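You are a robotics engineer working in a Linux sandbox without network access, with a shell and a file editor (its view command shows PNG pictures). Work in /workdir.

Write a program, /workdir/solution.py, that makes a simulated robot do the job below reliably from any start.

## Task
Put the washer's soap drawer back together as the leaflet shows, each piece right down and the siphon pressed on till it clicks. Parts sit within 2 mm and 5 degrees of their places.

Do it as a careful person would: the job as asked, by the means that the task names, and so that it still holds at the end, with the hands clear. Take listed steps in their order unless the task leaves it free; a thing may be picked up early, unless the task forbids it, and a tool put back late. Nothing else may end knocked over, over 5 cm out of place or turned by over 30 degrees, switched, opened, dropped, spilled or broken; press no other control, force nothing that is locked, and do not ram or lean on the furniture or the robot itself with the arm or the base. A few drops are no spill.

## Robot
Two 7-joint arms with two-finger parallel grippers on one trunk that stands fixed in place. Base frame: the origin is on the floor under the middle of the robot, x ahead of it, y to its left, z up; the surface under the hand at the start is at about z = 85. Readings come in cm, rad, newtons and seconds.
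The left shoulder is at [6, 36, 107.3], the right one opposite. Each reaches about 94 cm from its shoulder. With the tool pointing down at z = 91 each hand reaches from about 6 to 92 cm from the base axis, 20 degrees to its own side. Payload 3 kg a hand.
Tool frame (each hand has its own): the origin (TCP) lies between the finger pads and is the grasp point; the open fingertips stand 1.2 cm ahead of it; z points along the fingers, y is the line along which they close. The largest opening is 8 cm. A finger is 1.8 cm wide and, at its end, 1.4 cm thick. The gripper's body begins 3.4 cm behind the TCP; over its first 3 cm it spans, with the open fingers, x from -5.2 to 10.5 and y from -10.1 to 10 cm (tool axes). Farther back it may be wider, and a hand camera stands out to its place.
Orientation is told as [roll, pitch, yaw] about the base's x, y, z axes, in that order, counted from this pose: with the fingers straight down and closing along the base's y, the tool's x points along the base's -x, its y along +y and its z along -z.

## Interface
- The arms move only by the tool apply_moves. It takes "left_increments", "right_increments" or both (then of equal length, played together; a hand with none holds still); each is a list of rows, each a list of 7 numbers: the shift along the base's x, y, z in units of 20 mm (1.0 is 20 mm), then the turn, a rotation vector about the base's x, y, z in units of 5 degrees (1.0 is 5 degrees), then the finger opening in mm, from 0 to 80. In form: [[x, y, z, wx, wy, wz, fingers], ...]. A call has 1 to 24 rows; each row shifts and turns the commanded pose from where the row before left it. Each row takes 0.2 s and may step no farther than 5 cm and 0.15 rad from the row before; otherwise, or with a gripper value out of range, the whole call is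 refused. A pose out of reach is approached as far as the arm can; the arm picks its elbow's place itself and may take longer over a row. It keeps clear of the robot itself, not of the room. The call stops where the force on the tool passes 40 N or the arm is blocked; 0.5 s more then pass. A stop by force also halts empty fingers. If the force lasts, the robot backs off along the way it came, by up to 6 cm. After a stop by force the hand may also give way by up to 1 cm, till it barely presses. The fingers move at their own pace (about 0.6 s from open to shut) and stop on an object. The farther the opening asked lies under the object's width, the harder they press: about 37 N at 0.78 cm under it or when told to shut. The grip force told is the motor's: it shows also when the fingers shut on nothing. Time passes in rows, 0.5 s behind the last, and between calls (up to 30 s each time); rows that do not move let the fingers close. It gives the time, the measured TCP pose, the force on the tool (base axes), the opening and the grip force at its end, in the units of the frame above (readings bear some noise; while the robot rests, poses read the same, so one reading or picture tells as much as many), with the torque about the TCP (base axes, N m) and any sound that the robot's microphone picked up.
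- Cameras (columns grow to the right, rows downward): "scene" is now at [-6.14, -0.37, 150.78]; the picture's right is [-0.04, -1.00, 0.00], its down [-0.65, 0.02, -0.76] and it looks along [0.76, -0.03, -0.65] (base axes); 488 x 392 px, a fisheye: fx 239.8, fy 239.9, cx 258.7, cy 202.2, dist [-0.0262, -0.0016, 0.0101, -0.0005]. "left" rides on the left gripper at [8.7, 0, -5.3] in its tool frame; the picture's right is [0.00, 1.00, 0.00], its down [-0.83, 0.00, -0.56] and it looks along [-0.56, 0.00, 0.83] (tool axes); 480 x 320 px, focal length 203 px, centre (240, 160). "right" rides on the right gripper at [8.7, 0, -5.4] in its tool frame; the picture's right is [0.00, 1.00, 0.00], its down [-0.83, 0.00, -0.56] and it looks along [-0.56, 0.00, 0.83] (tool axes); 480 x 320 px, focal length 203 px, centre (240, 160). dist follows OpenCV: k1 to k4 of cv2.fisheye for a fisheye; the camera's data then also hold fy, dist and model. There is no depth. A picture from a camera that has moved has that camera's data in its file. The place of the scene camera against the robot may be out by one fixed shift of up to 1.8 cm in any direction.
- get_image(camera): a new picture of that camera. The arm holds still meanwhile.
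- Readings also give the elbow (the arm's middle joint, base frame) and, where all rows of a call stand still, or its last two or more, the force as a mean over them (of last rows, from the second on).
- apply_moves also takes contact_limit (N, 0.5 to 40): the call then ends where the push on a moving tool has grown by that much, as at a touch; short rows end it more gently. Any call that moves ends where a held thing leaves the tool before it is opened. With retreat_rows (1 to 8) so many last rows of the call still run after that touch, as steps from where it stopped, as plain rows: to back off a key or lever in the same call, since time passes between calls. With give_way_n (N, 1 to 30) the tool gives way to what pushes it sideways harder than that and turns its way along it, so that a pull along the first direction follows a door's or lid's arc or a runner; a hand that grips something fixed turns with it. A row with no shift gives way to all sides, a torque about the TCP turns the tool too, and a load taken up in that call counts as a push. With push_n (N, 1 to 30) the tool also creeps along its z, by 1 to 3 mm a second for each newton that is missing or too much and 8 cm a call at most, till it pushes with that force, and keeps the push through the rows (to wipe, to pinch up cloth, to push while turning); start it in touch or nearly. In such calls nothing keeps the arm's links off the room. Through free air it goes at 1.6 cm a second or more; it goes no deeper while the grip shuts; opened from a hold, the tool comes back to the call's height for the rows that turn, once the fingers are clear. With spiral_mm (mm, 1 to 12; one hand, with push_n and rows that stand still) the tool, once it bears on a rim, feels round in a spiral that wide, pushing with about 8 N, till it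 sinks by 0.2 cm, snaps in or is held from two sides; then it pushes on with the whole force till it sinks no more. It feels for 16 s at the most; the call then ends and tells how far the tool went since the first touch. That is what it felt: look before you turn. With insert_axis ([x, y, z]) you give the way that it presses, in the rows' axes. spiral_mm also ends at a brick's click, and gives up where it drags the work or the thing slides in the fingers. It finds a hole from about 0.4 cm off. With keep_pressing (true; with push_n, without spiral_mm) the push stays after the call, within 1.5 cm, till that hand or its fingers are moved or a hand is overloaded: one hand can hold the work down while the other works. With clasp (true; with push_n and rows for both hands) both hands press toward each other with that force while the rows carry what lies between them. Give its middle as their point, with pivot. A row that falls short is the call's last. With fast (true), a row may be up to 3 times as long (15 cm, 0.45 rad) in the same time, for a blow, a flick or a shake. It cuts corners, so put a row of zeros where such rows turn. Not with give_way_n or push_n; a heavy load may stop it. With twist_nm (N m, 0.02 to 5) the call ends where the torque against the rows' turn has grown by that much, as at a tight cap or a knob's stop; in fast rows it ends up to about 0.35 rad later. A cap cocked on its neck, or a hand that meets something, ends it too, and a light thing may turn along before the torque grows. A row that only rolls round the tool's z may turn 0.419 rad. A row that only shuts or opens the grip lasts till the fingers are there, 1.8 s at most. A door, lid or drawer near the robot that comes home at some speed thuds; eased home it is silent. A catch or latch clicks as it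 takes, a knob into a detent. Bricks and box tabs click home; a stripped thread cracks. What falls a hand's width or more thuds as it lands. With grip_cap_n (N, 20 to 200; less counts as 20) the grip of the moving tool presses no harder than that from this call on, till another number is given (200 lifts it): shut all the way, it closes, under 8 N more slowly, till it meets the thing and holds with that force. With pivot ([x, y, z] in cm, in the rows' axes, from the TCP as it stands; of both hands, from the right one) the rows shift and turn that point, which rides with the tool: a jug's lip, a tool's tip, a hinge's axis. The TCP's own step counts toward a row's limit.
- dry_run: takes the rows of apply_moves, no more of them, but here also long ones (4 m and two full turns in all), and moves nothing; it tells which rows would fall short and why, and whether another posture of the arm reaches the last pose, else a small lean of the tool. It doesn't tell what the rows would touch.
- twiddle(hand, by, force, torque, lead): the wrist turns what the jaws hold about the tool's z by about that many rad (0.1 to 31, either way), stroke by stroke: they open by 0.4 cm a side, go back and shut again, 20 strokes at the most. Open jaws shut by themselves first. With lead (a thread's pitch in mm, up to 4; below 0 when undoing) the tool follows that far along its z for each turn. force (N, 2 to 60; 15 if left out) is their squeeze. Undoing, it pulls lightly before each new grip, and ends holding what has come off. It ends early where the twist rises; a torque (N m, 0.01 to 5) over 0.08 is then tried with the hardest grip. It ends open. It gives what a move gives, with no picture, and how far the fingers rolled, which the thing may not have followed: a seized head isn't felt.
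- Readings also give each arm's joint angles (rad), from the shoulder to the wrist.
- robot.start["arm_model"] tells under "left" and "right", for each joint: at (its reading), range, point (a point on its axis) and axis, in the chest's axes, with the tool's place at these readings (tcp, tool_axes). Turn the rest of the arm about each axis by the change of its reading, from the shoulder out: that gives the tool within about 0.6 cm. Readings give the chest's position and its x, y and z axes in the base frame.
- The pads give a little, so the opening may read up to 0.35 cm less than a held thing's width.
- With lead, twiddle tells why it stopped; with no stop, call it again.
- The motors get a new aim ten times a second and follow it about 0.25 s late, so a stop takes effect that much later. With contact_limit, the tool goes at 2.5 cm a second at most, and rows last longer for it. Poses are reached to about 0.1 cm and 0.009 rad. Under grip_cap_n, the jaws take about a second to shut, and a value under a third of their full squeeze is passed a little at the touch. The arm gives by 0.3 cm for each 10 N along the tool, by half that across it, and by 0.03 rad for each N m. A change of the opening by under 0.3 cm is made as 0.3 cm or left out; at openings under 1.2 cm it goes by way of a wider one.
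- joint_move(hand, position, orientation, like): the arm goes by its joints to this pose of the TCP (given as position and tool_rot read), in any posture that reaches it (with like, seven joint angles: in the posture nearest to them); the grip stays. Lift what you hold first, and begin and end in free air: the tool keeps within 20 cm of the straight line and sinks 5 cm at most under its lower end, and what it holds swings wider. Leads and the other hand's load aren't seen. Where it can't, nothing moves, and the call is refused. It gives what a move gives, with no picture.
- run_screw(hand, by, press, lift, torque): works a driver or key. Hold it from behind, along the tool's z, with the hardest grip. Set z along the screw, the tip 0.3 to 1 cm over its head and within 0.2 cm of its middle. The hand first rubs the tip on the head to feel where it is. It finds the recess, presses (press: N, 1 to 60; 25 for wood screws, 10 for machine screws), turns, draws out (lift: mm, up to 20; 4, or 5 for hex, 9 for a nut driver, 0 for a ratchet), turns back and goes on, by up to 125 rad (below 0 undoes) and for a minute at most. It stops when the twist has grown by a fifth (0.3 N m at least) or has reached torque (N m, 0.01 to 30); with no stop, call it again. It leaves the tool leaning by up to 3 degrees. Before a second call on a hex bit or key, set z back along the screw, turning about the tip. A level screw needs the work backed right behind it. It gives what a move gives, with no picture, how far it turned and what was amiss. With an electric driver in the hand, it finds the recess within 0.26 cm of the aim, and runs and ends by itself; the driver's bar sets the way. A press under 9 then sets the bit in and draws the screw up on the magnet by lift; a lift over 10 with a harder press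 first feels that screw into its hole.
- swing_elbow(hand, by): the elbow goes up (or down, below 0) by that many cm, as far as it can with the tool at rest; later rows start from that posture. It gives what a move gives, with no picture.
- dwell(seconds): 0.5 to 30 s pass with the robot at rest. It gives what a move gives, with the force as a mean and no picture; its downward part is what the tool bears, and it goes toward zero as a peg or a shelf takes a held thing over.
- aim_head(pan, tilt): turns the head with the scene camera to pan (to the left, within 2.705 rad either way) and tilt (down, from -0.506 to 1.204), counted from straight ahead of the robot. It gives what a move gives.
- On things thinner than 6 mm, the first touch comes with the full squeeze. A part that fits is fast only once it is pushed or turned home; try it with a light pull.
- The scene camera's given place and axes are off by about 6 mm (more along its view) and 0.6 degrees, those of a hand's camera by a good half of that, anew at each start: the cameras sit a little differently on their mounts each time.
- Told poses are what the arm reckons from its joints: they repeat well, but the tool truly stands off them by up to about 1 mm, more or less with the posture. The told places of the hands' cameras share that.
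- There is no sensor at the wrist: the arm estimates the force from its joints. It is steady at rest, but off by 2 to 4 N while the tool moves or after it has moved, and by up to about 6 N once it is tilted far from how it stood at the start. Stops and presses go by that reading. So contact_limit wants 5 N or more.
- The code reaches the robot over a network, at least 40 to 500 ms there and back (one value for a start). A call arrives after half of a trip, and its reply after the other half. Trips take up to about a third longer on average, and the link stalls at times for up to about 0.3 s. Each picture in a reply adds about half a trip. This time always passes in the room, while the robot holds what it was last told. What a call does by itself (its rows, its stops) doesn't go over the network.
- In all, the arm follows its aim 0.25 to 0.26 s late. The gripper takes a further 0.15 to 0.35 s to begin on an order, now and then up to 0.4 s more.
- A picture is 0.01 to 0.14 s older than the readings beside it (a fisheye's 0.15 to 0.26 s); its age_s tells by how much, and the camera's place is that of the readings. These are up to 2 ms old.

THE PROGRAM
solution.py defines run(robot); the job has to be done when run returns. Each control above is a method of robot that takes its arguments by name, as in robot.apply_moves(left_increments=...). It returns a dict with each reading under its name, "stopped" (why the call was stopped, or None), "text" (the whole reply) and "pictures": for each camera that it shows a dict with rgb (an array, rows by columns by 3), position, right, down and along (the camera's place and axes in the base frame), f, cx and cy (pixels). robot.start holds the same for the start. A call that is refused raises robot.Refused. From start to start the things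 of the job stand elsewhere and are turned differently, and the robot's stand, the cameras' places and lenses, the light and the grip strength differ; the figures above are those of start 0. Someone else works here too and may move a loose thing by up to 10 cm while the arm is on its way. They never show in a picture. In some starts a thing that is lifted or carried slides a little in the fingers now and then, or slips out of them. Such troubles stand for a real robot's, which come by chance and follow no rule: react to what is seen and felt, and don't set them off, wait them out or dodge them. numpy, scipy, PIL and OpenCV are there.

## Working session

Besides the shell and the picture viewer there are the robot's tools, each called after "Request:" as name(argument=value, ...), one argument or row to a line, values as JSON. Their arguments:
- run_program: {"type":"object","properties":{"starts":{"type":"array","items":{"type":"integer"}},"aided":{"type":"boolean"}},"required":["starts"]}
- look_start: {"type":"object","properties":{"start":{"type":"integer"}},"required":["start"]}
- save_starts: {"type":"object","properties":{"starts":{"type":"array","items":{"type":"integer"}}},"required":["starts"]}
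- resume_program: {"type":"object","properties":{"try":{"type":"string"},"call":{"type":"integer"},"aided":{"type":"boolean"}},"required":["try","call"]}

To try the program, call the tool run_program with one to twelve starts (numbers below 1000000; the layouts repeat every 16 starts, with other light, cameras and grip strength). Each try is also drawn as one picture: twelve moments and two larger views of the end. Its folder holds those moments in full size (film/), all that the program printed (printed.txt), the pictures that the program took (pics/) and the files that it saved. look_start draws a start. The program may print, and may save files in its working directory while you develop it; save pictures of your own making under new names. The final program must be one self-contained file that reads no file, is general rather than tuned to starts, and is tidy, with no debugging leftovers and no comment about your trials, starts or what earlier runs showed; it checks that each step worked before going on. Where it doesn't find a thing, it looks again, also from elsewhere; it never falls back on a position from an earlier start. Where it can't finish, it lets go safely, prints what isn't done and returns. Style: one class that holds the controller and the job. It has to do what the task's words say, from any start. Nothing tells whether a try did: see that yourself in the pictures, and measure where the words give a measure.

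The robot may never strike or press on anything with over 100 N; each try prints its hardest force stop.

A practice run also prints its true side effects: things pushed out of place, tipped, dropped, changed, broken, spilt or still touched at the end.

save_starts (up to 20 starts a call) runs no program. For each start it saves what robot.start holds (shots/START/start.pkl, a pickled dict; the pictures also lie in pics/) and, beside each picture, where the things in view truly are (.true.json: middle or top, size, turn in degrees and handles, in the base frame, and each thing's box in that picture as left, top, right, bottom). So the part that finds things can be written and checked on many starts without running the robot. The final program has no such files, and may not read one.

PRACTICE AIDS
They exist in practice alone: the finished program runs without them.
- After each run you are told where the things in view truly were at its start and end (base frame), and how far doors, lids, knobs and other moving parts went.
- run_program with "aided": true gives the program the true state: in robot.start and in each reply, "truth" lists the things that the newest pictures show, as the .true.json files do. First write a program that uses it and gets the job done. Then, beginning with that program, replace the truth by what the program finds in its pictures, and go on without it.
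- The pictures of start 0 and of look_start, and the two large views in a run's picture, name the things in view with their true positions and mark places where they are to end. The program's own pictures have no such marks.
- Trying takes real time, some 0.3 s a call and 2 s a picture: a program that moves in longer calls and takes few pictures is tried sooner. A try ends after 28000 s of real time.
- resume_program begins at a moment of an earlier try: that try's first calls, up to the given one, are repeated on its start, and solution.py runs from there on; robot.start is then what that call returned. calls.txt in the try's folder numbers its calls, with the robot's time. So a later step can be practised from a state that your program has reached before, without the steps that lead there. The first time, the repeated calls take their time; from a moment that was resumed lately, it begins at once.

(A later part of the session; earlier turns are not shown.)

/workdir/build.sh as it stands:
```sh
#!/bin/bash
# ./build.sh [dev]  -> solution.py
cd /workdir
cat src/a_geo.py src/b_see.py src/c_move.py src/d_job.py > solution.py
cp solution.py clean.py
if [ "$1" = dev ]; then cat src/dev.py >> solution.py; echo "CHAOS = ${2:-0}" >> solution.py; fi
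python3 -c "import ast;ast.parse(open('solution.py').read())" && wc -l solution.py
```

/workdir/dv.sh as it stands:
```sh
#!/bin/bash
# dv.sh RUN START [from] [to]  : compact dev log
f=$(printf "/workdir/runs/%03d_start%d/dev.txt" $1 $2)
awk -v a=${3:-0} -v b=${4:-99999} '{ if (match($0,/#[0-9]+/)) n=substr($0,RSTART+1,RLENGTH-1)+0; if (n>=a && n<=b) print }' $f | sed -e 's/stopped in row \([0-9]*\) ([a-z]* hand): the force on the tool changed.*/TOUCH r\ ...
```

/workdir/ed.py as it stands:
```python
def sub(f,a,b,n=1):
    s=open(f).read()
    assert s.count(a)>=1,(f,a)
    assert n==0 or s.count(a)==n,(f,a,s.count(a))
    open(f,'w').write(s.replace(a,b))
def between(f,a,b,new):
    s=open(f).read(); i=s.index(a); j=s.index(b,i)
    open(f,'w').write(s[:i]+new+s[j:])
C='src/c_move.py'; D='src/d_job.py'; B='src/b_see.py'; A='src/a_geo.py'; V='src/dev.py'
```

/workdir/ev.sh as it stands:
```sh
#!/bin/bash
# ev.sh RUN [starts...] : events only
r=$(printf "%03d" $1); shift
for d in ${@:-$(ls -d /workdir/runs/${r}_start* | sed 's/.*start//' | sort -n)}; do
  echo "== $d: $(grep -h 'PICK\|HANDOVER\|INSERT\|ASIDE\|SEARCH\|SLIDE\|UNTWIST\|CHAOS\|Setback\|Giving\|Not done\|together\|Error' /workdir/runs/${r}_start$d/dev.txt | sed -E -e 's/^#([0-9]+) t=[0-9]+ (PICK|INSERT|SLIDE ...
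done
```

Request:
run_program(
  starts=[6,13,0,4,5,7,8,9,10,11,14,15],
  aided=true,
)

```text
start 6: the program ran to its end; ended at 1328 s after 594 calls; force stops 0; side effects: none; picture: runs/014_start6/film.png
truly, at the start (base frame, cm): liquid gate middle [65.3, 11.5, 89.4], turned -90.0 degrees; drawer divider middle [73.8, 11.5, 89.4], turned -90.0 degrees; softener cover middle [68.2, -31.3, 87.3], turned -23.0 degrees; drawer front middle [75.7, 21.7, 89.6], turned 170.0 degrees; softener siphon middle [85.5, -17.4, 85.9], turned -129.0 degrees; laundry brush middle [66.0, 33.0, 87.1], turned -80.0 degrees; button press lever middle [94.3, -20.1, 114.2], turned to -0.0 degrees (shut 0.0, open 45.0); soap drawer shell middle [70.5, -5.2, 88.6], turned -90.0 degrees; button blank middle [66.0, -53.0, 85.9], turned -90.0 degrees; drawer kit board middle [70.5, -4.0, 86.2], turned -90.0 degrees
truly, at the end (base frame, cm): liquid gate middle [68.2, -8.8, 89.8], turned -90.0 degrees; drawer divider middle [73.6, -5.2, 89.8], turned -90.0 degrees; softener cover middle [73.6, -10.5, 91.7], turned -90.0 degrees; drawer front middle [70.5, 5.3, 89.8], turned -90.0 degrees; softener siphon middle [73.6, -12.4, 90.1], turned -52.0 degrees; laundry brush middle [66.0, 33.0, 87.1], turned -80.0 degrees; button blank middle [66.0, -53.0, 85.9], turned -90.0 degrees; laundry soap bar middle [66.0, 50.0, 86.7], turned -75.0 degrees; button blank middle [66.0, -57.0, 85.9], turned -90.0 degrees; button tray middle [68.0, -57.0, 86.2], turned -90.0 degrees; button blank middle [66.0, -61.0, 85.9], turned -90.0 degrees; belt buckle middle [70.5, -54.0, 85.7], turned -90.0 degrees; belt buckle middle [70.5, -60.0, 85.7], turned -90.0 degrees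; ink pad middle [66.5, -73.0, 85.8], turned -90.0 degrees; plastic jug middle [68.0, 65.9, 91.3], turned 90.0 degrees; paid stamp middle [66.0, -83.0, 88.9], turned -90.0 degrees
truly, parts that move: button press lever turns from 0 (shut) to 45 (open) degrees: -0 at the start, -0 to -0 on the way, -0 at the end; press ram slides from 0 (shut) to 52 (open) mm: -0 at the start, -0 to -0 on the way, -0 at the end; ultrasonic timer turns from 0 (shut) to 270 (open) degrees: 0 at the start, 0 to 0 on the way, 0 at the end; sealer arm turns from -28 (shut) to 0 (open) degrees: -28 at the start, -28 to -28 on the way, -28 at the end; printer switch turns from 0 (shut) to 50 (open) degrees: -0 at the start, -0 to -0 on the way, -0 at the end; till drawer slides from 0 (shut) to 140 (open) mm: 0 at the start, 0 to 0 on the way, 0 at the end; till key 4 slides from 0 (shut) to 3 (open) mm: -0 at the start, -0 to -0 on the way, -0 at the end; sealer heat dial turns from 0 (shut) to 240 (open) degrees: 0 at the start, 0 to 0 on the way, 0 at the end
[252] Setback: the siphon has slipped out of the fingers.
[450] Setback: the front has not gone home.
[594] The drawer is back together.
[594] cpu 124 calls 594 pictures 93

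start 13: the program ran to its end; ended at 529 s after 283 calls; force stops 0; side effects: none; picture: runs/014_start13/film.png
truly, at the start (base frame, cm): liquid gate middle [60.3, 11.5, 89.4], turned -90.0 degrees; drawer divider middle [68.8, 11.5, 89.4], turned -90.0 degrees; softener cover middle [58.2, -26.2, 87.3], turned 95.0 degrees; drawer front middle [69.3, 23.5, 89.6], turned 6.0 degrees; softener siphon middle [74.6, -14.2, 87.0], turned -18.0 degrees; leaflet middle [81.7, 10.0, 99.7], turned -90.0 degrees; soap drawer shell middle [65.5, -5.2, 88.6], turned -90.0 degrees; laundry brush middle [61.0, 33.0, 87.1], turned -80.0 degrees; button press lever middle [89.3, -20.1, 114.2], turned to -0.0 degrees (shut 0.0, open 45.0); drawer kit board middle [65.5, -4.0, 86.2], turned -90.0 degrees; print key middle [91.0, 37.0, 95.7], slid to -0.0 (shut 0.0, open 0.3); press ram middle [90.0, -17.0, 99.8], slid to -0.0 (shut 0.0, open 5.2); laundry soap bar middle [61.0, 50.0, 86.7], turned -75.0 degrees
truly, at the end (base frame, cm): liquid gate middle [63.2, -8.7, 89.8], turned -90.0 degrees; drawer divider middle [68.5, -5.2, 89.8], turned -90.0 degrees; softener cover middle [68.6, -10.5, 91.7], turned -90.0 degrees; drawer front middle [65.5, 5.3, 89.8], turned -90.0 degrees; softener siphon middle [68.5, -12.4, 90.1], turned 172.0 degrees; laundry brush middle [61.0, 33.0, 87.1], turned -80.0 degrees; button blank middle [61.0, -53.0, 85.9], turned -90.0 degrees; laundry soap bar middle [61.0, 50.0, 86.7], turned -75.0 degrees; button blank middle [61.0, -57.0, 85.9], turned -90.0 degrees; button tray middle [63.0, -57.0, 86.2], turned -90.0 degrees; button blank middle [61.0, -61.0, 85.9], turned -90.0 degrees; belt buckle middle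 [65.5, -54.0, 85.7], turned -90.0 degrees; belt buckle middle [65.5, -60.0, 85.7], turned -90.0 degrees; ink pad middle [61.5, -73.0, 85.8], turned -90.0 degrees; plastic jug middle [63.0, 65.9, 91.3], turned 90.0 degrees; ultrasonic timer middle [85.7, -41.5, 89.6], turned to 0.0 degrees (shut 0.0, open 270.0)
truly, parts that move: button press lever turns from 0 (shut) to 45 (open) degrees: -0 at the start, -0 to -0 on the way, -0 at the end; print key slides from 0 (shut) to 3 (open) mm: -0 at the start, -0 to -0 on the way, -0 at the end; press ram slides from 0 (shut) to 52 (open) mm: -0 at the start, -0 to -0 on the way, -0 at the end; ultrasonic timer turns from 0 (shut) to 270 (open) degrees: 0 at the start, 0 to 0 on the way, 0 at the end; till key 2 slides from 0 (shut) to 3 (open) mm: -0 at the start, -0 to -0 on the way, -0 at the end; sealer arm turns from -28 (shut) to 0 (open) degrees: -28 at the start, -28 to -28 on the way, -28 at the end
[189] Setback: not where it was: cover.
[283] The drawer is back together.
[283] cpu 48 calls 283 pictures 49

start 0: the program ran to its end; ended at 441 s after 254 calls; force stops 0; side effects: none; picture: runs/014_start0/film.png
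truly, at the start (base frame, cm): liquid gate middle [50.3, 11.5, 89.4], turned -90.0 degrees; drawer divider middle [58.8, 11.5, 89.4], turned -90.0 degrees; softener cover middle [66.2, -31.9, 86.8], turned 20.0 degrees; drawer front middle [49.9, 19.7, 89.6], turned 135.0 degrees; softener siphon middle [53.3, -25.0, 87.0], turned 168.0 degrees; button press lever middle [79.3, -20.1, 114.2], turned to -0.0 degrees (shut 0.0, open 45.0); leaflet middle [71.7, 10.0, 99.7], turned -90.0 degrees; laundry brush middle [51.0, 33.0, 87.1], turned -80.0 degrees; press ram middle [80.0, -17.0, 99.8], slid to -0.0 (shut 0.0, open 5.2); soap drawer shell middle [55.5, -5.2, 88.6], turned -90.0 degrees; drawer kit board middle [55.5, -4.0, 86.2], turned -90.0 degrees; laundry soap bar middle [51.0, 50.0, 86.7], turned -75.0 degrees; ultrasonic timer middle [75.7, -41.5, 89.6], turned to 0.0 degrees (shut 0.0, open 270.0); laundry scale tare button middle [68.7, 54.6, 88.1], slid to -0.0 (shut 0.0, open 0.2)
truly, at the end (base frame, cm): liquid gate middle [53.2, -8.8, 89.8], turned -90.0 degrees; drawer divider middle [58.5, -5.2, 89.8], turned -90.0 degrees; softener cover middle [58.6, -10.5, 91.7], turned -90.0 degrees; drawer front middle [55.5, 5.2, 89.8], turned -90.0 degrees; softener siphon middle [58.5, -12.5, 90.1], turned 178.0 degrees; laundry brush middle [51.0, 33.0, 87.1], turned -80.0 degrees; button blank middle [51.0, -53.0, 85.9], turned -90.0 degrees; laundry soap bar middle [51.0, 50.0, 86.7], turned -75.0 degrees; button blank middle [51.0, -57.0, 85.9], turned -90.0 degrees; button tray middle [53.0, -57.0, 86.2], turned -90.0 degrees; button blank middle [51.0, -61.0, 85.9], turned -90.0 degrees; belt buckle middle [55.5, -54.0, 85.7], turned -90.0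 degrees; belt buckle middle [55.5, -60.0, 85.7], turned -90.0 degrees; ink pad middle [51.5, -73.0, 85.8], turned -90.0 degrees; plastic jug middle [53.0, 65.9, 91.3], turned 90.0 degrees; ultrasonic timer middle [75.7, -41.5, 89.6], turned to 0.0 degrees (shut 0.0, open 270.0)
truly, parts that move: button press lever turns from 0 (shut) to 45 (open) degrees: -0 at the start, -0 to -0 on the way, -0 at the end; press ram slides from 0 (shut) to 52 (open) mm: -0 at the start, -0 to -0 on the way, -0 at the end; ultrasonic timer turns from 0 (shut) to 270 (open) degrees: 0 at the start, 0 to 0 on the way, 0 at the end; laundry scale tare button slides from 0 (shut) to 2 (open) mm: -0 at the start, -0 to -0 on the way, -0 at the end; sealer arm turns from -28 (shut) to 0 (open) degrees: -28 at the start, -28 to -28 on the way, -28 at the end; till key 1 slides from 0 (shut) to 3 (open) mm: -0 at the start, -0 to -0 on the way, -0 at the end
[254] The drawer is back together.
[254] cpu 41 calls 254 pictures 44

start 4: the program ran to its end; ended at 452 s after 254 calls; force stops 0; side effects: none; picture: runs/014_start4/film.png
truly, at the start (base frame, cm): liquid gate middle [60.3, 6.5, 89.4], turned -90.0 degrees; drawer divider middle [68.8, 6.5, 89.4], turned -90.0 degrees; softener cover middle [64.8, -35.1, 87.3], turned -104.0 degrees; drawer front middle [54.7, 10.0, 89.4], turned -86.0 degrees; softener siphon middle [73.6, -24.4, 87.0], turned 134.0 degrees; leaflet middle [81.7, 5.0, 99.7], turned -90.0 degrees; laundry brush middle [61.0, 28.0, 87.1], turned -80.0 degrees; print key middle [91.0, 32.0, 95.7], slid to -0.0 (shut 0.0, open 0.3); soap drawer shell middle [65.5, -10.2, 88.6], turned -90.0 degrees; button press lever middle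 [89.3, -25.1, 114.2], turned to -0.0 degrees (shut 0.0, open 45.0); laundry soap bar middle [61.0, 45.0, 86.7], turned -75.0 degrees; button blank middle [61.0, -58.0, 85.9], turned -90.0 degrees; drawer kit board middle [65.5, -9.0, 86.2], turned -90.0 degrees; laundry scale tare button middle [78.7, 49.6, 88.1], slid to -0.0 (shut 0.0, open 0.2); belt buckle middle [65.5, -59.0, 85.7], turned -90.0 degrees; press ram middle [90.0, -22.0, 99.8], slid to -0.0 (shut 0.0, open 5.2)
truly, at the end (base frame, cm): liquid gate middle [63.2, -13.8, 89.8], turned 90.0 degrees; drawer divider middle [68.5, -10.2, 89.8], turned -90.0 degrees; softener cover middle [68.6, -15.4, 91.7], turned -90.0 degrees; drawer front middle [65.6, 0.3, 89.8], turned -90.0 degrees; softener siphon middle [68.5, -17.4, 90.1], turned 165.0 degrees; laundry brush middle [61.0, 28.0, 87.1], turned -80.0 degrees; button blank middle [61.0, -58.0, 85.9], turned -90.0 degrees; laundry soap bar middle [61.0, 45.0, 86.7], turned -75.0 degrees; button blank middle [61.0, -62.0, 85.9], turned -90.0 degrees; button tray middle [63.0, -62.0, 86.2], turned -90.0 degrees; button blank middle [61.0, -66.0, 85.9], turned -90.0 degrees; belt buckle middle [65.5, -59.0, 85.7], turned -90.0 degrees; belt buckle middle [65.5, -65.0, 85.7], turned -90.0 degrees; ink pad middle [61.5, -78.0, 85.8], turned -90.0 degrees; plastic jug middle [63.0, 60.9, 91.3], turned 90.0 degrees; ultrasonic timer middle [85.7, -46.5, 89.6], turned to 0.0 degrees (shut 0.0, open 270.0)
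truly, parts that move: print key slides from 0 (shut) to 3 (open) mm: -0 at the start, -0 to -0 on the way, -0 at the end; button press lever turns from 0 (shut) to 45 (open) degrees: -0 at the start, -0 to -0 on the way, -0 at the end; laundry scale tare button slides from 0 (shut) to 2 (open) mm: -0 at the start, -0 to -0 on the way, -0 at the end; press ram slides from 0 (shut) to 52 (open) mm: -0 at the start, -0 to -0 on the way, -0 at the end; ultrasonic timer turns from 0 (shut) to 270 (open) degrees: 0 at the start, 0 to 0 on the way, 0 at the end; sealer arm turns from -28 (shut) to 0 (open) degrees: -28 at the start, -28 to -28 on the way, -28 at the end; printer switch turns from 0 (shut) to 50 (open) degrees: -0 at the start, -0 to -0 on the way, -0 at the end
[254] The drawer is back together.
[254] cpu 41 calls 254 pictures 44

start 5: the program ran to its end; ended at 728 s after 384 calls; force stops 0; side effects: none; picture: runs/014_start5/film.png
truly, at the start (base frame, cm): liquid gate middle [60.3, 21.5, 89.4], turned -90.0 degrees; drawer divider middle [68.8, 21.5, 89.4], turned -90.0 degrees; softener cover middle [64.3, -22.2, 87.3], turned -75.0 degrees; drawer front middle [60.0, 28.4, 89.6], turned -104.0 degrees; softener siphon middle [67.7, -9.4, 87.0], turned 64.0 degrees; button press lever middle [89.3, -10.1, 114.2], turned to -0.0 degrees (shut 0.0, open 45.0); press ram middle [90.0, -7.0, 99.8], slid to -0.0 (shut 0.0, open 5.2); button blank middle [61.0, -43.0, 85.9], turned -90.0 degrees; ultrasonic timer middle [85.7, -31.5, 89.6], turned to 0.0 degrees (shut 0.0, open 270.0); belt buckle middle [65.5, -44.0, 85.7], turned -90.0 degrees; laundry brush middle [61.0, 43.0, 87.1], turned -80.0 degrees; button blank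 middle [61.0, -47.0, 85.9], turned -90.0 degrees; soap drawer shell middle [65.5, 4.8, 88.6], turned -90.0 degrees; button tray middle [63.0, -47.0, 86.2], turned -90.0 degrees; belt buckle middle [65.5, -50.0, 85.7], turned -90.0 degrees; drawer kit board middle [65.5, 6.0, 86.2], turned -90.0 degrees
truly, at the end (base frame, cm): liquid gate middle [63.3, 1.3, 89.8], turned -89.0 degrees; drawer divider middle [68.6, 4.8, 89.8], turned -90.0 degrees; softener cover middle [68.6, -0.6, 91.7], turned -90.0 degrees; drawer front middle [65.7, 15.3, 89.8], turned -90.0 degrees; softener siphon middle [68.6, -2.4, 90.1], turned -89.0 degrees; laundry brush middle [61.1, 43.4, 87.1], turned -80.0 degrees; button blank middle [61.0, -43.0, 85.9], turned -90.0 degrees; button blank middle [61.0, -47.0, 85.9], turned -90.0 degrees; laundry soap bar middle [61.0, 60.0, 86.7], turned -75.0 degrees; button tray middle [63.0, -47.0, 86.2], turned -90.0 degrees; button blank middle [61.0, -51.0, 85.9], turned -90.0 degrees; belt buckle middle [65.5, -44.0, 85.7], turned -90.0 degrees; belt buckle middle [65.5, -50.0, 85.7], turned -90.0 degrees; ink pad middle [61.5, -63.0, 85.8], turned -90.0 degrees; plastic jug middle [63.0, 75.9, 91.3], turned 90.0 degrees; ultrasonic timer middle [85.7, -31.5, 89.6], turned to 0.0 degrees (shut 0.0, open 270.0)
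truly, parts that move: button press lever turns from 0 (shut) to 45 (open) degrees: -0 at the start, -0 to -0 on the way, -0 at the end; press ram slides from 0 (shut) to 52 (open) mm: -0 at the start, -0 to -0 on the way, -0 at the end; ultrasonic timer turns from 0 (shut) to 270 (open) degrees: 0 at the start, 0 to 0 on the way, 0 at the end; till key 1 slides from 0 (shut) to 3 (open) mm: -0 at the start, -0 to -0 on the way, -0 at the end; sealer arm turns from -28 (shut) to 0 (open) degrees: -28 at the start, -28 to -28 on the way, -28 at the end; print key slides from 0 (shut) to 3 (open) mm: -0 at the start, -0 to -0 on the way, -0 at the end; printer switch turns from 0 (shut) to 50 (open) degrees: -0 at the start, -0 to -0 on the way, -0 at the end; laundry scale tare button slides from 0 (shut) to 2 (open) mm: -0 at the start, -0 to -0 on the way, -0 at the end
[128] Setback: the siphon has slipped out of the fingers.
[242] Setback: the front has slipped out of the fingers.
[309] Setback: the front has not gone home.
[384] The drawer is back together.
[384] cpu 61 calls 384 pictures 62

start 7: the program ran to its end; ended at 522 s after 289 calls; force stops 0; side effects: none; picture: runs/014_start7/film.png
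truly, at the start (base frame, cm): liquid gate middle [65.3, 16.5, 89.4], turned -90.0 degrees; drawer divider middle [73.8, 16.5, 89.4], turned -90.0 degrees; softener cover middle [72.5, -20.5, 87.3], turned 12.0 degrees; drawer front middle [64.1, 23.8, 89.6], turned 124.0 degrees; softener siphon middle [82.1, -19.3, 86.4], turned 116.0 degrees; soap drawer shell middle [70.5, -0.2, 88.6], turned -90.0 degrees; laundry brush middle [66.0, 38.0, 87.1], turned -80.0 degrees; drawer kit board middle [70.5, 1.0, 86.2], turned -90.0 degrees; leaflet middle [86.7, 15.0, 99.7], turned -90.0 degrees; button blank middle [66.0, -48.0, 85.9], turned -90.0 degrees; press ram middle [95.0, -12.0, 99.8], slid to -0.0 (shut 0.0, open 5.2)
truly, at the end (base frame, cm): liquid gate middle [68.2, -3.8, 89.8], turned -90.0 degrees; drawer divider middle [73.5, -0.2, 89.8], turned -90.0 degrees; softener cover middle [73.5, -5.5, 91.7], turned -90.0 degrees; drawer front middle [70.5, 10.3, 89.8], turned -90.0 degrees; softener siphon middle [73.5, -7.5, 90.1], turned 7.0 degrees; laundry brush middle [66.0, 38.0, 87.1], turned -80.0 degrees; button blank middle [66.0, -48.0, 85.9], turned -90.0 degrees; button blank middle [66.0, -52.0, 85.9], turned -90.0 degrees; button tray middle [68.0, -52.0, 86.2], turned -90.0 degrees; button blank middle [66.0, -56.0, 85.9], turned -90.0 degrees; belt buckle middle [70.5, -49.0, 85.7], turned -90.0 degrees; belt buckle middle [70.5, -55.0, 85.7], turned -90.0 degrees; ink pad middle [66.5, -68.0, 85.8], turned -90.0 degrees
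truly, parts that move: press ram slides from 0 (shut) to 52 (open) mm: -0 at the start, -0 to -0 on the way, -0 at the end; button press lever turns from 0 (shut) to 45 (open) degrees: -0 at the start, -0 to -0 on the way, -0 at the end; ultrasonic timer turns from 0 (shut) to 270 (open) degrees: 0 at the start, 0 to 0 on the way, 0 at the end; till key 1 slides from 0 (shut) to 3 (open) mm: -0 at the start, -0 to -0 on the way, -0 at the end; sealer arm turns from -28 (shut) to 0 (open) degrees: -28 at the start, -28 to -28 on the way, -28 at the end; printer switch turns from 0 (shut) to 50 (open) degrees: -0 at the start, -0 to -0 on the way, -0 at the end; till drawer slides from 0 (shut) to 140 (open) mm: 0 at the start, 0 to 0 on the way, 0 at the end
[289] The drawer is back together.
[289] cpu 52 calls 289 pictures 49

start 8: the program ran to its end; ended at 898 s after 483 calls; force stops 0; side effects: none; picture: runs/014_start8/film.png
truly, at the start (base frame, cm): liquid gate middle [65.3, 21.5, 89.4], turned -90.0 degrees; drawer divider middle [73.8, 21.5, 89.4], turned -90.0 degrees; softener cover middle [62.9, -12.3, 87.3], turned -108.0 degrees; drawer front middle [70.0, 29.0, 89.6], turned -64.0 degrees; softener siphon middle [79.5, -10.2, 87.0], turned 102.0 degrees; laundry brush middle [66.0, 43.0, 87.1], turned -80.0 degrees; soap drawer shell middle [70.5, 4.8, 88.6], turned -90.0 degrees; leaflet middle [86.7, 20.0, 99.7], turned -90.0 degrees; drawer kit board middle [70.5, 6.0, 86.2], turned -90.0 degrees; laundry soap bar middle [66.0, 60.0, 86.7], turned -75.0 degrees; button blank middle [66.0, -43.0, 85.9], turned -90.0 degrees; belt buckle middle [70.5, -44.0, 85.7], turned -90.0 degrees; button blank middle [66.0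, -47.0, 85.9], turned -90.0 degrees; button tray middle [68.0, -47.0, 86.2], turned -90.0 degrees; button press lever middle [94.3, -10.1, 114.2], turned to -0.0 degrees (shut 0.0, open 45.0)
truly, at the end (base frame, cm): liquid gate middle [65.3, 21.5, 89.4], turned -90.0 degrees; softener cover middle [53.8, -16.0, 86.2], turned -85.0 degrees; drawer front middle [70.0, 29.0, 89.6], turned -64.0 degrees; softener siphon middle [79.4, -10.2, 87.0], turned -176.0 degrees; laundry brush middle [66.0, 43.0, 87.1], turned -80.0 degrees; button blank middle [66.0, -43.0, 85.9], turned -90.0 degrees; laundry soap bar middle [66.0, 60.0, 86.7], turned -75.0 degrees; button blank middle [66.0, -47.0, 85.9], turned -90.0 degrees; button tray middle [68.0, -47.0, 86.2], turned -90.0 degrees; button blank middle [66.0, -51.0, 85.9], turned -90.0 degrees; belt buckle middle [70.5, -44.0, 85.7], turned -90.0 degrees; belt buckle middle [70.5, -50.0, 85.7], turned -90.0 degrees; ink pad middle [66.5, -63.0, 85.8], turned -90.0 degrees; plastic jug middle [68.0, 75.9, 91.3], turned 90.0 degrees
truly, parts that move: button press lever turns from 0 (shut) to 45 (open) degrees: -0 at the start, -0 to -0 on the way, -0 at the end; printer switch turns from 0 (shut) to 50 (open) degrees: -0 at the start, -0 to -0 on the way, -0 at the end; press ram slides from 0 (shut) to 52 (open) mm: -0 at the start, -0 to -0 on the way, -0 at the end; ultrasonic timer turns from 0 (shut) to 270 (open) degrees: 0 at the start, 0 to 0 on the way, 0 at the end; till key 2 slides from 0 (shut) to 3 (open) mm: -0 at the start, -0 to -0 on the way, -0 at the end; sealer arm turns from -28 (shut) to 0 (open) degrees: -28 at the start, -28 to -28 on the way, -28 at the end; laundry scale tare button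 slides from 0 (shut) to 2 (open) mm: -0 at the start, -0 to -0 on the way, -0 at the end; till drawer slides from 0 (shut) to 140 (open) mm: 0 at the start, 0 to 0 on the way, 0 at the end
[92] Setback: the fingers missed the gate.
[142] Setback: not where it was: gate.
[280] Setback: the cover has slipped out of the fingers.
[413] Setback: not where it was: cover.
[480] Giving up: no way was found to fit the gate.
[483] Not done: gate, divider, siphon, cover, front.
[483] cpu 163 calls 483 pictures 95

start 9: the program ran to its end; ended at 464 s after 267 calls; force stops 0; side effects: none; picture: runs/014_start9/film.png
truly, at the start (base frame, cm): liquid gate middle [65.3, 16.5, 89.4], turned -90.0 degrees; drawer divider middle [73.8, 16.5, 89.4], turned -90.0 degrees; softener cover middle [80.6, -19.7, 87.2], turned 154.0 degrees; drawer front middle [66.5, 25.3, 89.6], turned -88.0 degrees; softener siphon middle [61.4, -20.3, 87.0], turned 110.0 degrees; laundry brush middle [66.0, 38.0, 87.1], turned -80.0 degrees; soap drawer shell middle [70.5, -0.2, 88.6], turned -90.0 degrees; drawer kit board middle [70.5, 1.0, 86.2], turned -90.0 degrees; leaflet middle [86.7, 15.0, 99.7], turned -90.0 degrees; button blank middle [66.0, -48.0, 85.9], turned -90.0 degrees; laundry soap bar middle [66.0, 55.0, 86.7], turned -75.0 degrees
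truly, at the end (base frame, cm): liquid gate middle [68.2, -3.7, 89.8], turned -89.0 degrees; drawer divider middle [73.6, -0.2, 89.8], turned -89.0 degrees; softener cover middle [73.5, -5.5, 91.7], turned -90.0 degrees; drawer front middle [70.5, 10.3, 89.8], turned -90.0 degrees; softener siphon middle [73.5, -7.4, 90.1], turned -152.0 degrees; laundry brush middle [66.0, 38.0, 87.1], turned -80.0 degrees; button blank middle [66.0, -48.0, 85.9], turned -90.0 degrees; laundry soap bar middle [66.0, 55.0, 86.7], turned -75.0 degrees; button blank middle [66.0, -52.0, 85.9], turned -90.0 degrees; button tray middle [68.0, -52.0, 86.2], turned -90.0 degrees; button blank middle [66.0, -56.0, 85.9], turned -90.0 degrees; belt buckle middle [70.5, -49.0, 85.7], turned -90.0 degrees; belt buckle middle [70.5, -55.0, 85.7], turned -90.0 degrees; ink pad middle [66.5, -68.0, 85.8], turned -90.0 degrees; plastic jug middle [68.0, 70.9, 91.3], turned 90.0 degrees
truly, parts that move: printer switch turns from 0 (shut) to 50 (open) degrees: -0 at the start, -0 to -0 on the way, -0 at the end; press ram slides from 0 (shut) to 52 (open) mm: -0 at the start, -0 to -0 on the way, -0 at the end; button press lever turns from 0 (shut) to 45 (open) degrees: -0 at the start, -0 to -0 on the way, -0 at the end; ultrasonic timer turns from 0 (shut) to 270 (open) degrees: 0 at the start, 0 to 0 on the way, 0 at the end; till key 1 slides from 0 (shut) to 3 (open) mm: -0 at the start, -0 to -0 on the way, -0 at the end; sealer arm turns from -28 (shut) to 0 (open) degrees: -28 at the start, -28 to -28 on the way, -28 at the end; till key 4 slides from 0 (shut) to 3 (open) mm: -0 at the start, -0 to -0 on the way, -0 at the end; till key 7 slides from 0 (shut) to 3 (open) mm: -0 at the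 start, -0 to -0 on the way, -0 at the end
[267] The drawer is back together.
[267] cpu 44 calls 267 pictures 46

start 10: the program ran to its end; ended at 771 s after 431 calls; force stops 0; side effects: none; picture: runs/014_start10/film.png
truly, at the start (base frame, cm): liquid gate middle [60.3, 21.5, 89.4], turned -90.0 degrees; drawer divider middle [68.8, 21.5, 89.4], turned -90.0 degrees; softener cover middle [57.0, -16.8, 87.3], turned -136.0 degrees; drawer front middle [62.6, 26.1, 89.6], turned 78.0 degrees; softener siphon middle [67.6, -16.4, 87.0], turned -171.0 degrees; laundry brush middle [61.0, 43.0, 87.1], turned -80.0 degrees; button press lever middle [89.3, -10.1, 114.2], turned to -0.0 degrees (shut 0.0, open 45.0); button blank middle [61.0, -43.0, 85.9], turned -90.0 degrees; belt buckle middle [65.5, -44.0, 85.7], turned -90.0 degrees; leaflet middle [81.7, 20.0, 99.7], turned -90.0 degrees; button blank middle [61.0, -47.0, 85.9], turned -90.0 degrees; button tray middle [63.0, -47.0, 86.2], turned -90.0 degrees; ultrasonic timer middle [85.7, -31.5, 89.6], turned to 0.0 degrees (shut 0.0, open 270.0); press ram middle [90.0, -7.0, 99.8], slid to -0.0 (shut 0.0, open 5.2); soap drawer shell middle [65.5, 4.8, 88.6], turned -90.0 degrees; laundry soap bar middle [61.0, 60.0, 86.7], turned -75.0 degrees
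truly, at the end (base frame, cm): liquid gate middle [63.6, 1.0, 89.8], turned -88.0 degrees; drawer divider middle [68.9, 4.7, 89.8], turned -88.0 degrees; softener cover middle [69.1, -0.5, 92.1], turned -89.0 degrees; drawer front middle [65.7, 15.1, 89.8], turned -88.0 degrees; softener siphon middle [69.1, -2.5, 90.1], turned -118.0 degrees; laundry brush middle [61.0, 43.0, 87.1], turned -80.0 degrees; button blank middle [61.0, -43.0, 85.9], turned -90.0 degrees; laundry soap bar middle [61.0, 60.0, 86.7], turned -75.0 degrees; button blank middle [61.0, -47.0, 85.9], turned -90.0 degrees; button tray middle [63.0, -47.0, 86.2], turned -90.0 degrees; button blank middle [61.0, -51.0, 85.9], turned -90.0 degrees; belt buckle middle [65.5, -44.0, 85.7], turned -90.0 degrees; belt buckle middle [65.5, -50.0, 85.7], turned -90.0 degrees; ink pad middle [61.5, -63.0, 85.8], turned -90.0 degrees; plastic jug middle [63.0, 75.9, 91.3], turned 90.0 degrees; ultrasonic timer middle [85.7, -31.5, 89.6], turned to 0.0 degrees (shut 0.0, open 270.0)
truly, parts that move: button press lever turns from 0 (shut) to 45 (open) degrees: -0 at the start, -0 to -0 on the way, -0 at the end; ultrasonic timer turns from 0 (shut) to 270 (open) degrees: 0 at the start, 0 to 0 on the way, 0 at the end; press ram slides from 0 (shut) to 52 (open) mm: -0 at the start, -0 to -0 on the way, -0 at the end; till key 2 slides from 0 (shut) to 3 (open) mm: -0 at the start, -0 to -0 on the way, -0 at the end; sealer arm turns from -28 (shut) to 0 (open) degrees: -28 at the start, -28 to -28 on the way, -28 at the end
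[63] Setback: the gate has slipped out of the fingers.
[92] Setback: the front has slipped out of the fingers.
[226] Setback: the siphon has not gone home.
[286] Setback: the cover has not gone home.
[431] The drawer is back together.
[431] cpu 83 calls 431 pictures 73

start 11: the program ran to its end; ended at 596 s after 330 calls; force stops 0; side effects: none; picture: runs/014_start11/film.png
truly, at the start (base frame, cm): liquid gate middle [55.3, 16.5, 89.4], turned -90.0 degrees; drawer divider middle [63.8, 16.5, 89.4], turned -90.0 degrees; softener cover middle [54.7, -17.4, 87.3], turned 178.0 degrees; drawer front middle [60.7, 21.8, 89.6], turned -72.0 degrees; softener siphon middle [61.7, -25.1, 87.0], turned -149.0 degrees; button press lever middle [84.3, -15.1, 114.2], turned to -0.0 degrees (shut 0.0, open 45.0); laundry brush middle [56.0, 38.0, 87.1], turned -80.0 degrees; soap drawer shell middle [60.5, -0.2, 88.6], turned -90.0 degrees; press ram middle [85.0, -12.0, 99.8], slid to -0.0 (shut 0.0, open 5.2); drawer kit board middle [60.5, 1.0, 86.2], turned -90.0 degrees; leaflet middle [76.7, 15.0, 99.7], turned -90.0 degrees; ultrasonic timer middle [80.7, -36.5, 89.6], turned to 0.0 degrees (shut 0.0, open 270.0); laundry soap bar middle [56.0, 55.0, 86.7], turned -75.0 degrees; button blank middle [56.0, -48.0, 85.9], turned -90.0 degrees; belt buckle middle [60.5, -49.0, 85.7], turned -90.0 degrees
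truly, at the end (base frame, cm): liquid gate middle [58.2, -3.7, 89.8], turned -90.0 degrees; drawer divider middle [63.5, -0.2, 89.8], turned -90.0 degrees; softener cover middle [63.6, -5.4, 91.7], turned -90.0 degrees; drawer front middle [60.5, 10.3, 89.8], turned -90.0 degrees; softener siphon middle [63.6, -7.4, 90.1], turned -90.0 degrees; laundry brush middle [56.0, 38.0, 87.1], turned -80.0 degrees; button blank middle [56.0, -48.0, 85.9], turned -90.0 degrees; laundry soap bar middle [56.0, 55.0, 86.7], turned -75.0 degrees; button blank middle [56.0, -52.0, 85.9], turned -90.0 degrees; button tray middle [58.0, -52.0, 86.2], turned -90.0 degrees; button blank middle [56.0, -56.0, 85.9], turned -90.0 degrees; belt buckle middle [60.5, -49.0, 85.7], turned -90.0 degrees; belt buckle middle [60.5, -55.0, 85.7], turned -90.0 degrees; ink pad middle [56.5, -68.0, 85.8], turned -90.0 degrees; plastic jug middle [58.0, 70.9, 91.3], turned 90.0 degrees; ultrasonic timer middle [80.7, -36.5, 89.6], turned to 0.0 degrees (shut 0.0, open 270.0)
truly, parts that move: button press lever turns from 0 (shut) to 45 (open) degrees: -0 at the start, -0 to -0 on the way, -0 at the end; press ram slides from 0 (shut) to 52 (open) mm: -0 at the start, -0 to -0 on the way, -0 at the end; ultrasonic timer turns from 0 (shut) to 270 (open) degrees: 0 at the start, 0 to 0 on the way, 0 at the end; sealer arm turns from -28 (shut) to 0 (open) degrees: -28 at the start, -28 to -28 on the way, -28 at the end; laundry scale tare button slides from 0 (shut) to 2 (open) mm: -0 at the start, -0 to -0 on the way, -0 at the end; print key slides from 0 (shut) to 3 (open) mm: -0 at the start, -0 to -0 on the way, -0 at the end
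[129] Setback: the fingers missed the siphon.
[248] Setback: the fingers missed the front.
[330] The drawer is back together.
[330] cpu 65 calls 330 pictures 57

start 14: the program ran to its end; ended at 486 s after 258 calls; force stops 0; side effects: none; picture: runs/014_start14/film.png
truly, at the start (base frame, cm): liquid gate middle [65.3, 11.5, 89.4], turned -90.0 degrees; drawer divider middle [73.8, 11.5, 89.4], turned -90.0 degrees; softener cover middle [62.9, -24.4, 87.3], turned -111.0 degrees; drawer front middle [63.7, 18.2, 89.6], turned 115.0 degrees; softener siphon middle [79.3, -26.2, 87.0], turned 3.0 degrees; button press lever middle [94.3, -20.1, 114.2], turned to -0.0 degrees (shut 0.0, open 45.0); laundry brush middle [66.0, 33.0, 87.1], turned -80.0 degrees; press ram middle [95.0, -17.0, 99.8], slid to -0.0 (shut 0.0, open 5.2); leaflet middle [86.7, 10.0, 99.7], turned -90.0 degrees; soap drawer shell middle [70.5, -5.2, 88.6], turned -90.0 degrees; drawer kit board middle [70.5, -4.0, 86.2], turned -90.0 degrees; laundry soap bar middle [66.0, 50.0, 86.7], turned -75.0 degrees; ultrasonic timer middle [90.7, -41.5, 89.6], turned to 0.0 degrees (shut 0.0, open 270.0); button blank middle [66.0, -53.0, 85.9], turned -90.0 degrees
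truly, at the end (base frame, cm): liquid gate middle [68.1, -8.8, 89.8], turned -90.0 degrees; drawer divider middle [73.5, -5.2, 89.8], turned -89.0 degrees; softener cover middle [73.6, -10.5, 91.7], turned -90.0 degrees; drawer front middle [70.5, 5.3, 89.8], turned -90.0 degrees; softener siphon middle [73.5, -12.4, 90.1], turned 132.0 degrees; laundry brush middle [66.0, 33.0, 87.1], turned -80.0 degrees; button blank middle [66.0, -53.0, 85.9], turned -90.0 degrees; laundry soap bar middle [66.0, 50.0, 86.7], turned -75.0 degrees; button blank middle [66.0, -57.0, 85.9], turned -90.0 degrees; button tray middle [68.0, -57.0, 86.2], turned -90.0 degrees; button blank middle [66.0, -61.0, 85.9], turned -90.0 degrees; belt buckle middle [70.5, -54.0, 85.7], turned -90.0 degrees; belt buckle middle [70.5, -60.0, 85.7], turned -90.0 degrees; ink pad middle [66.5, -73.0, 85.8], turned -90.0 degrees; plastic jug middle [68.0, 65.9, 91.3], turned 90.0 degrees
truly, parts that move: button press lever turns from 0 (shut) to 45 (open) degrees: -0 at the start, -0 to -0 on the way, -0 at the end; press ram slides from 0 (shut) to 52 (open) mm: -0 at the start, -0 to -0 on the way, -0 at the end; ultrasonic timer turns from 0 (shut) to 270 (open) degrees: 0 at the start, 0 to 0 on the way, 0 at the end; sealer arm turns from -28 (shut) to 0 (open) degrees: -28 at the start, -28 to -28 on the way, -28 at the end; printer switch turns from 0 (shut) to 50 (open) degrees: -0 at the start, -0 to -0 on the way, -0 at the end
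[138] Setback: the siphon is not to be made out between the fingers.
[258] The drawer is back together.
[258] cpu 40 calls 258 pictures 48

start 15: the program ran to its end; ended at 607 s after 304 calls; force stops 0; side effects: none; picture: runs/014_start15/film.png
truly, at the start (base frame, cm): liquid gate middle [60.3, 16.5, 89.4], turned -90.0 degrees; drawer divider middle [68.8, 16.5, 89.4], turned -90.0 degrees; softener cover middle [70.3, -27.7, 87.2], turned -16.0 degrees; drawer front middle [61.4, 19.5, 89.6], turned 92.0 degrees; softener siphon middle [60.9, -15.2, 87.0], turned 130.0 degrees; laundry brush middle [61.0, 38.0, 87.1], turned -80.0 degrees; leaflet middle [81.7, 15.0, 99.7], turned -90.0 degrees; laundry soap bar middle [61.0, 55.0, 86.7], turned -75.0 degrees; print key middle [91.0, 42.0, 95.7], slid to -0.0 (shut 0.0, open 0.3); button press lever middle [89.3, -15.1, 114.2], turned to -0.0 degrees (shut 0.0, open 45.0); soap drawer shell middle [65.5, -0.2, 88.6], turned -90.0 degrees; printer switch middle [91.3, 48.0, 96.5], turned to -0.0 degrees (shut 0.0, open 50.0); drawer kit board middle [65.5, 1.0, 86.2], turned -90.0 degrees; laundry scale tare button middle [78.7, 59.6, 88.1], slid to -0.0 (shut 0.0, open 0.2); press ram middle [90.0, -12.0, 99.8], slid to -0.0 (shut 0.0, open 5.2)
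truly, at the end (base frame, cm): liquid gate middle [63.3, -3.8, 89.8], turned -90.0 degrees; drawer divider middle [68.5, -0.3, 89.8], turned -90.0 degrees; softener cover middle [68.6, -5.5, 91.7], turned -90.0 degrees; drawer front middle [65.5, 10.2, 89.8], turned -90.0 degrees; softener siphon middle [68.6, -7.5, 90.1], turned 177.0 degrees; laundry brush middle [61.0, 38.0, 87.1], turned -80.0 degrees; button blank middle [61.0, -48.0, 85.9], turned -90.0 degrees; laundry soap bar middle [61.0, 55.0, 86.7], turned -75.0 degrees; button blank middle [61.0, -52.0, 85.9], turned -90.0 degrees; button tray middle [63.0, -52.0, 86.2], turned -90.0 degrees; button blank middle [61.0, -56.0, 85.9], turned -90.0 degrees; belt buckle middle [65.5, -49.0, 85.7], turned -90.0 degrees; belt buckle middle [65.5, -55.0, 85.7], turned -90.0 degrees; ink pad middle [61.5, -68.0, 85.8], turned -90.0 degrees; plastic jug middle [63.0, 70.9, 91.3], turned 90.0 degrees; ultrasonic timer middle [85.7, -36.5, 89.6], turned to 0.0 degrees (shut 0.0, open 270.0)
truly, parts that move: print key slides from 0 (shut) to 3 (open) mm: -0 at the start, -0 to -0 on the way, -0 at the end; button press lever turns from 0 (shut) to 45 (open) degrees: -0 at the start, -0 to -0 on the way, -0 at the end; printer switch turns from 0 (shut) to 50 (open) degrees: -0 at the start, -0 to -0 on the way, -0 at the end; laundry scale tare button slides from 0 (shut) to 2 (open) mm: -0 at the start, -0 to -0 on the way, -0 at the end; press ram slides from 0 (shut) to 52 (open) mm: -0 at the start, -0 to -0 on the way, -0 at the end; ultrasonic timer turns from 0 (shut) to 270 (open) degrees: 0 at the start, 0 to 0 on the way, 0 at the end; sealer arm turns from -28 (shut) to 0 (open) degrees: -28 at the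 start, -28 to -28 on the way, -28 at the end; till drawer slides from 0 (shut) to 140 (open) mm: 0 at the start, 0 to 0 on the way, 0 at the end
[272] Setback: the front has not gone home.
[304] The drawer is back together.
[304] cpu 53 calls 304 pictures 51
```

```bash
cd /workdir
./ev.sh 14
```

```text
== 0: 49Pgat-l 62Igat-l 80Pdiv-l 94Idiv-l 108Psip-r 122HO 141Isip-l 164Pcov-r 181Icov-r 199UNTWIST 204Pfro-l 218UNTWIST 222Ifro-l DONE 
== 4: 51Pgat-l 65Igat-l 84Pdiv-l 100Idiv-l 115Psip-r 129HO 148UNTWIST 152Isip-l 180Pcov-r 195Icov-r 211Pfro-l 224Ifro-l DONE 
== 5: 50Pgat-l 63Igat-l 81Pdiv-l 95Idiv-l 110Psip-r 124HO (siphon slip) 128SEARCH 142Psip-r 155HO 175Isip-l 197Pcov-r 213Icov-r 229Pfro-l (front slip) 242SEARCH 257Pfro-l 267HO 292Ifro-r (front has not gone home) 309Ifro-r (front has not gone home) 324Ifro-r (front has not gone home) 339Ifro-r (front has not gone home) 354Ifro-r DONE 
== 6: 51Pgat-l 65Igat-l 82Pdiv-l 97Idiv-l 111SLIDE-sip-r 123SEARCH 139SLIDE-sip-r 150SEARCH 167SLIDE-sip-r 177SEARCH 194SLIDE-sip-r 203SEARCH 219Psip-r 231HO (siphon slip) 252SEARCH 267Psip-r 282HO 301UNTWIST 307Isip-l (siphon slip) 312SEARCH 328Psip-l 343HO 363Isip-r 383Pcov-r 401Icov-r 417Pfro-l 429UNTWIST 434Ifro-l (front has not gone home) 450Ifro-l (front has not gone home) 465Ifro-l (front has not gone home) 480Ifro-l (front has not gone home) 495Ifro-l (front has not gone home) 510Ifro-l (front has not gone home) 525ASIDE 535SEARCH 551Pfro-l 562Ifro-l DONE 
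== 7: 50Pgat-l 63Igat-l 81Pdiv-l 98Idiv-l 113Psip-r 129ASIDE 135SEARCH 150Psip-r 163HO 182Isip-l 209Pcov-r 226Icov-r 246Pfro-l 260Ifro-l DONE 
== 8: 50SEARCH 64SEARCH 78Pgat-l (fingers missed the gate) 92SEARCH 108Pgat-r (fingers missed the gate) 120SEARCH 135Pgat-l (not where it was: gate) 142SEARCH 159Pgat-r (fingers missed the gate) 171SEARCH 186Pgat-r (fingers missed the gate) 198SEARCH 213Pgat-l (fingers missed the gate) 226SEARCH 242SLIDE-gat-r 251SEARCH 265Pcov-r 277ASIDE (cover slip) 280SEARCH 295Pgat-r (not where it was: gate) 301SEARCH 318Pcov-r 329ASIDE 336SEARCH 351Pgat-l (not where it was: gate) 358UNTWIST 364SEARCH 377Pgat-l (fingers missed the gate) 392SEARCH 407Pgat-r (not where it was: cover) 413SEARCH 427Pcov-r 439ASIDE 445SEARCH 460Pgat-r (not where it was: gate) 466SEARCH Giving up: no way was found to fit the gate. N
== 9: 51Pgat-l 65Igat-l 83Pdiv-l 100Idiv-l 114Psip-r 129HO 148Isip-l 176Pcov-r 192HO 212Icov-l 226Pfro-l 240Ifro-l DONE 
== 10: 50Pgat-l (gate slip) 63SEARCH 77Pfro-l 89ASIDE (front slip) 92SEARCH 107Pgat-l 118Igat-l 136Pdiv-l 150Idiv-l 167Psip-r 183HO 204UNTWIST 208Isip-l (siphon has not gone home) 226Isip-l 250Pcov-r 266Icov-r (cover has not gone home) 286Icov-r (cover has not gone home) 297Icov-r 312Pfro-l 324HO 344Ifro-r (front slip) 347SEARCH 363UNTWIST 368Pfro-l 381HO 401Ifro-r DONE 
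== 11: 50Pgat-l 63Igat-l 80UNTWIST 86Pdiv-l 99Idiv-l 113Psip-r (fingers missed the siphon) 129SEARCH 144Psip-r 159HO 180Isip-l 202Pcov-r 216Icov-r 234Pfro-l (fingers missed the front) 248SEARCH 263Pfro-l (fingers missed the front) 275SEARCH 290Pfro-l 301Ifro-l DONE 
== 13: 51Pgat-l 65Igat-l 82Pdiv-l 99Idiv-l 113Psip-r 128HO 149UNTWIST 154Isip-l 179Pcov-r (not where it was: cover) 189SEARCH 205Pcov-r 218Icov-r 239Pfro-l 252Ifro-l DONE 
== 14: 51Pgat-l 65Igat-l 82Pdiv-l 99Idiv-l 113Psip-r 128HO (siphon is not to be made out between the fingers) 138HO 156Isip-l 180Pcov-r 195Icov-r 211Pfro-l 225Ifro-l DONE 
== 15: 50Pfro-l 63ASIDE 69SEARCH 85Pgat-l 97Igat-l 114Pdiv-l 128Idiv-l 142UNTWIST 147Psip-r 160HO 179UNTWIST 183Isip-l 211Pcov-r 226Icov-r 244Pfro-l 257Ifro-l (front has not gone home) 272Ifro-l DONE 
```

```bash
cd /workdir && ./dv.sh 14 8 0 120 | grep -v "^ #[0-9]* \(left\|right\)" | head -50; grep -h UNTWIST -A1 runs/014_start{0,11,15}/dev.txt | grep -v "^--" | cut -c1-120
```

```text
 #7 fit 2x1 0.52 mat [74.02 6.05 86.3 ] yaw -90.1 tilt 0.0 | err [3.52 0.05 0.1 ] yaw -90.0 tilt 0 age 4
 #50 fit 3x12 0.36 shell [70.14 4.73 88.53] yaw -90.1 tilt 0.3 | err [-0.36 -0.07 -0.07] yaw -90.0 tilt 0
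 mounts {'left': array([ 0.27, 0.19, 0.25, -0.19, 0.03, 0.03]), 'right': array([ 0.16, -0.07, 0.47, 0.03, -0.14, 0.04])} {'left': array([1.04, 1.03, 1.03], dtype=float32)
 mat [73.81 6.03 86.25] yaw -90.1 tilt 0.0 | err [3.31 0.03 0.05] yaw -90.0 tilt 0 0.13
 shell [70.38 4.85 88.72] yaw -90.1 tilt 0.1 | err [-0.12 0.05 0.12] yaw -90.0 tilt 0 0.87
 #50 fit 1x12 0.06 gate [68.66 21.59 89.43] yaw -90.4 tilt 0.1 | err [3.36 0.09 0.03] yaw -90.0 tilt 0
 #50 fit 1x12 0.12 divider [77.17 21.51 89.41] yaw -90.2 tilt 0.1 | err [3.37 0.01 0.01] yaw -90.0 tilt 0
 #50 fit 24x12 0.67 front [69.97 29.02 89.73] yaw -63.5 tilt 0.7 | err [-0.03 0.02 0.13] yaw -64.0 tilt 0
 #50 fit 32x12 0.79 cover [ 62.79 -12.21 87.55] yaw -108.3 tilt 0.8 | err [-0.11 0.09 0.25] yaw -108.0 tilt 0
 #50 fit 16x12 0.84 siphon [ 79.32 -10.16 87.18] yaw 3.9 tilt 88.9 | err [-0.18 0.04 0.18] yaw 102.0 tilt 90
 mounts {'left': array([ 0.28, 0.19, 0.24, -0.2 , 0.02, 0.07]), 'right': array([ 0.14, -0.06, 0.46, 0.07, -0.12, 0.09])} {'left': array([1.04, 1.03, 1.03], dtype=float32)
 mat [73.78 6.02 86.25] yaw -90.1 tilt 0.0 | err [3.28 0.02 0.05] yaw -90.0 tilt 0 0.15
 shell [70.38 4.86 88.71] yaw -90.2 tilt 0.1 | err [-0.12 0.06 0.11] yaw -90.0 tilt 0 0.86
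 front [69.96 29.05 89.71] yaw -63.6 tilt 0.2 | err [-0.04 0.05 0.11] yaw -64.0 tilt 0 0.71
 cover [ 62.79 -12.23 87.55] yaw -108.2 tilt 0.4 | err [-0.11 0.07 0.25] yaw -108.0 tilt 0 0.84
 siphon [ 79.32 -10.19 87.18] yaw 3.8 tilt 89.5 | err [-0.18 0.01 0.18] yaw 102.0 tilt 90 0.92
#50 t=73 SEARCH gate
 #64 fit 24x4 0.54 gate [ 63.11 -10.72 86.81] yaw 23.0 tilt 91.2 | err [ -2.19 -32.22 -2.59] yaw -90.0 tilt 0
#64 t=126 SEARCH divider
 #78 fit 24x4 0.44 divider [68.41 -2.98 86.36] yaw -23.2 tilt 89.1 | err [ -5.39 -24.48 -3.04] yaw -90.0 tilt 0
#78 t=152 PICK gate left cost 1.4 open 7.1 w 5.5 [ 63.7 -8.84 87.95 0.72 -1.68 -108.3 ] in piece [0. 1.1 1.3] [ 0. -1. 0.]
 #85 fit 1x1 0.50 gate [ 63.25 -10.77 86.81] yaw 24.2 tilt 91.2 | err [ -2.05 -32.27 -2.59] yaw -90.0 tilt 0
 #85 fit 1x1 0.76 siphon [ 79.41 -10.22 87.21] yaw 4.5 tilt 89.6 | err [-0.09 -0.02 0.21] yaw 102.0 tilt 90
 #85 fit 1x1 0.85 cover [ 62.93 -12.29 87.55] yaw -108.1 tilt 0.5 | err [0.03 0.01 0.25] yaw -108.0 tilt 0
Setback: the fingers missed the gate.
#92 t=180 SEARCH gate
 #108 fit 24x4 0.43 gate [ 63.25 -10.88 86.81] yaw 171.7 tilt 90.4 | err [ -2.05 -32.38 -2.59] yaw -90.0 tilt 0
#108 t=205 PICK gate right cost 0.2 open 7.1 w 5.5 [ 62.72 -12.8 87.92 0.37 2.53 73.2 ] in piece [0. 1.1 1.3] [ 0. -1. 0.]
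 #113 fit 1x1 0.45 gate [ 63.26 -10.94 86.81] yaw 171.5 tilt 90.4 | err [ -2.04 -32.44 -2.59] yaw -90.0 tilt 0
 #113 fit 1x1 0.75 siphon [ 79.23 -10.19 87.09] yaw 4.0 tilt 89.7 | err [-0.07 0.01 0.09] yaw -177.0 tilt 90
 #113 fit 1x1 0.84 cover [ 62.71 -12.16 87.52] yaw -107.0 tilt 0.2 | err [-0.09 0.04 0.22] yaw -107.0 tilt 0
Setback: the fingers missed the gate.
#120 t=229 SEARCH gate
#199 t=344 UNTWIST right [-123.42  -19.19  151.2   111.21    1.32   56.61  -62.11]
   now [-12.09 -46.41  19.82 149.71  15.01  75.29  -2.12] 1.314, -0.037] right_elbow: [-10.5, -29.61, 134.69] chest posi
#218 t=382 UNTWIST left [104.91 -47.38 -79.01 131.72 -39.71  68.93 -85.6 ]
   now [ 23.38 -37.87   1.78 146.62   1.09  71.22  24.41] 058, 2.777, 0.04, 1.122, -0.361] right_elbow: [-8.49, -29.7, 1
#80 t=151 UNTWIST right [ 99.69 -40.79 -83.31 127.71  -9.    47.61 -69.79]
   now [ -9.51 -33.98  23.72 141.69  13.98  70.3    5.67] 14, 2.473, 0.244, 1.227, 0.099] right_elbow: [-4.7, -30.89, 13
#142 t=285 UNTWIST right [ 95.63  -9.8  -74.48 130.92  28.02  27.39 -63.08]
   now [ -1.6  -23.09  16.1  134.47   6.82  67.78  10.71] .281, 2.347, 0.119, 1.183, 0.187] right_elbow: [1.01, -33.59, 
#179 t=364 UNTWIST left [123.3  -37.59 -92.48 139.69  -3.38  19.31 -63.48]
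   now [-11.17 -25.21  21.72 135.39   9.8   68.41   4.98] 358, 2.555, 0.188, 1.042, -0.272] right_elbow: [0.59, -29.8, 1
```

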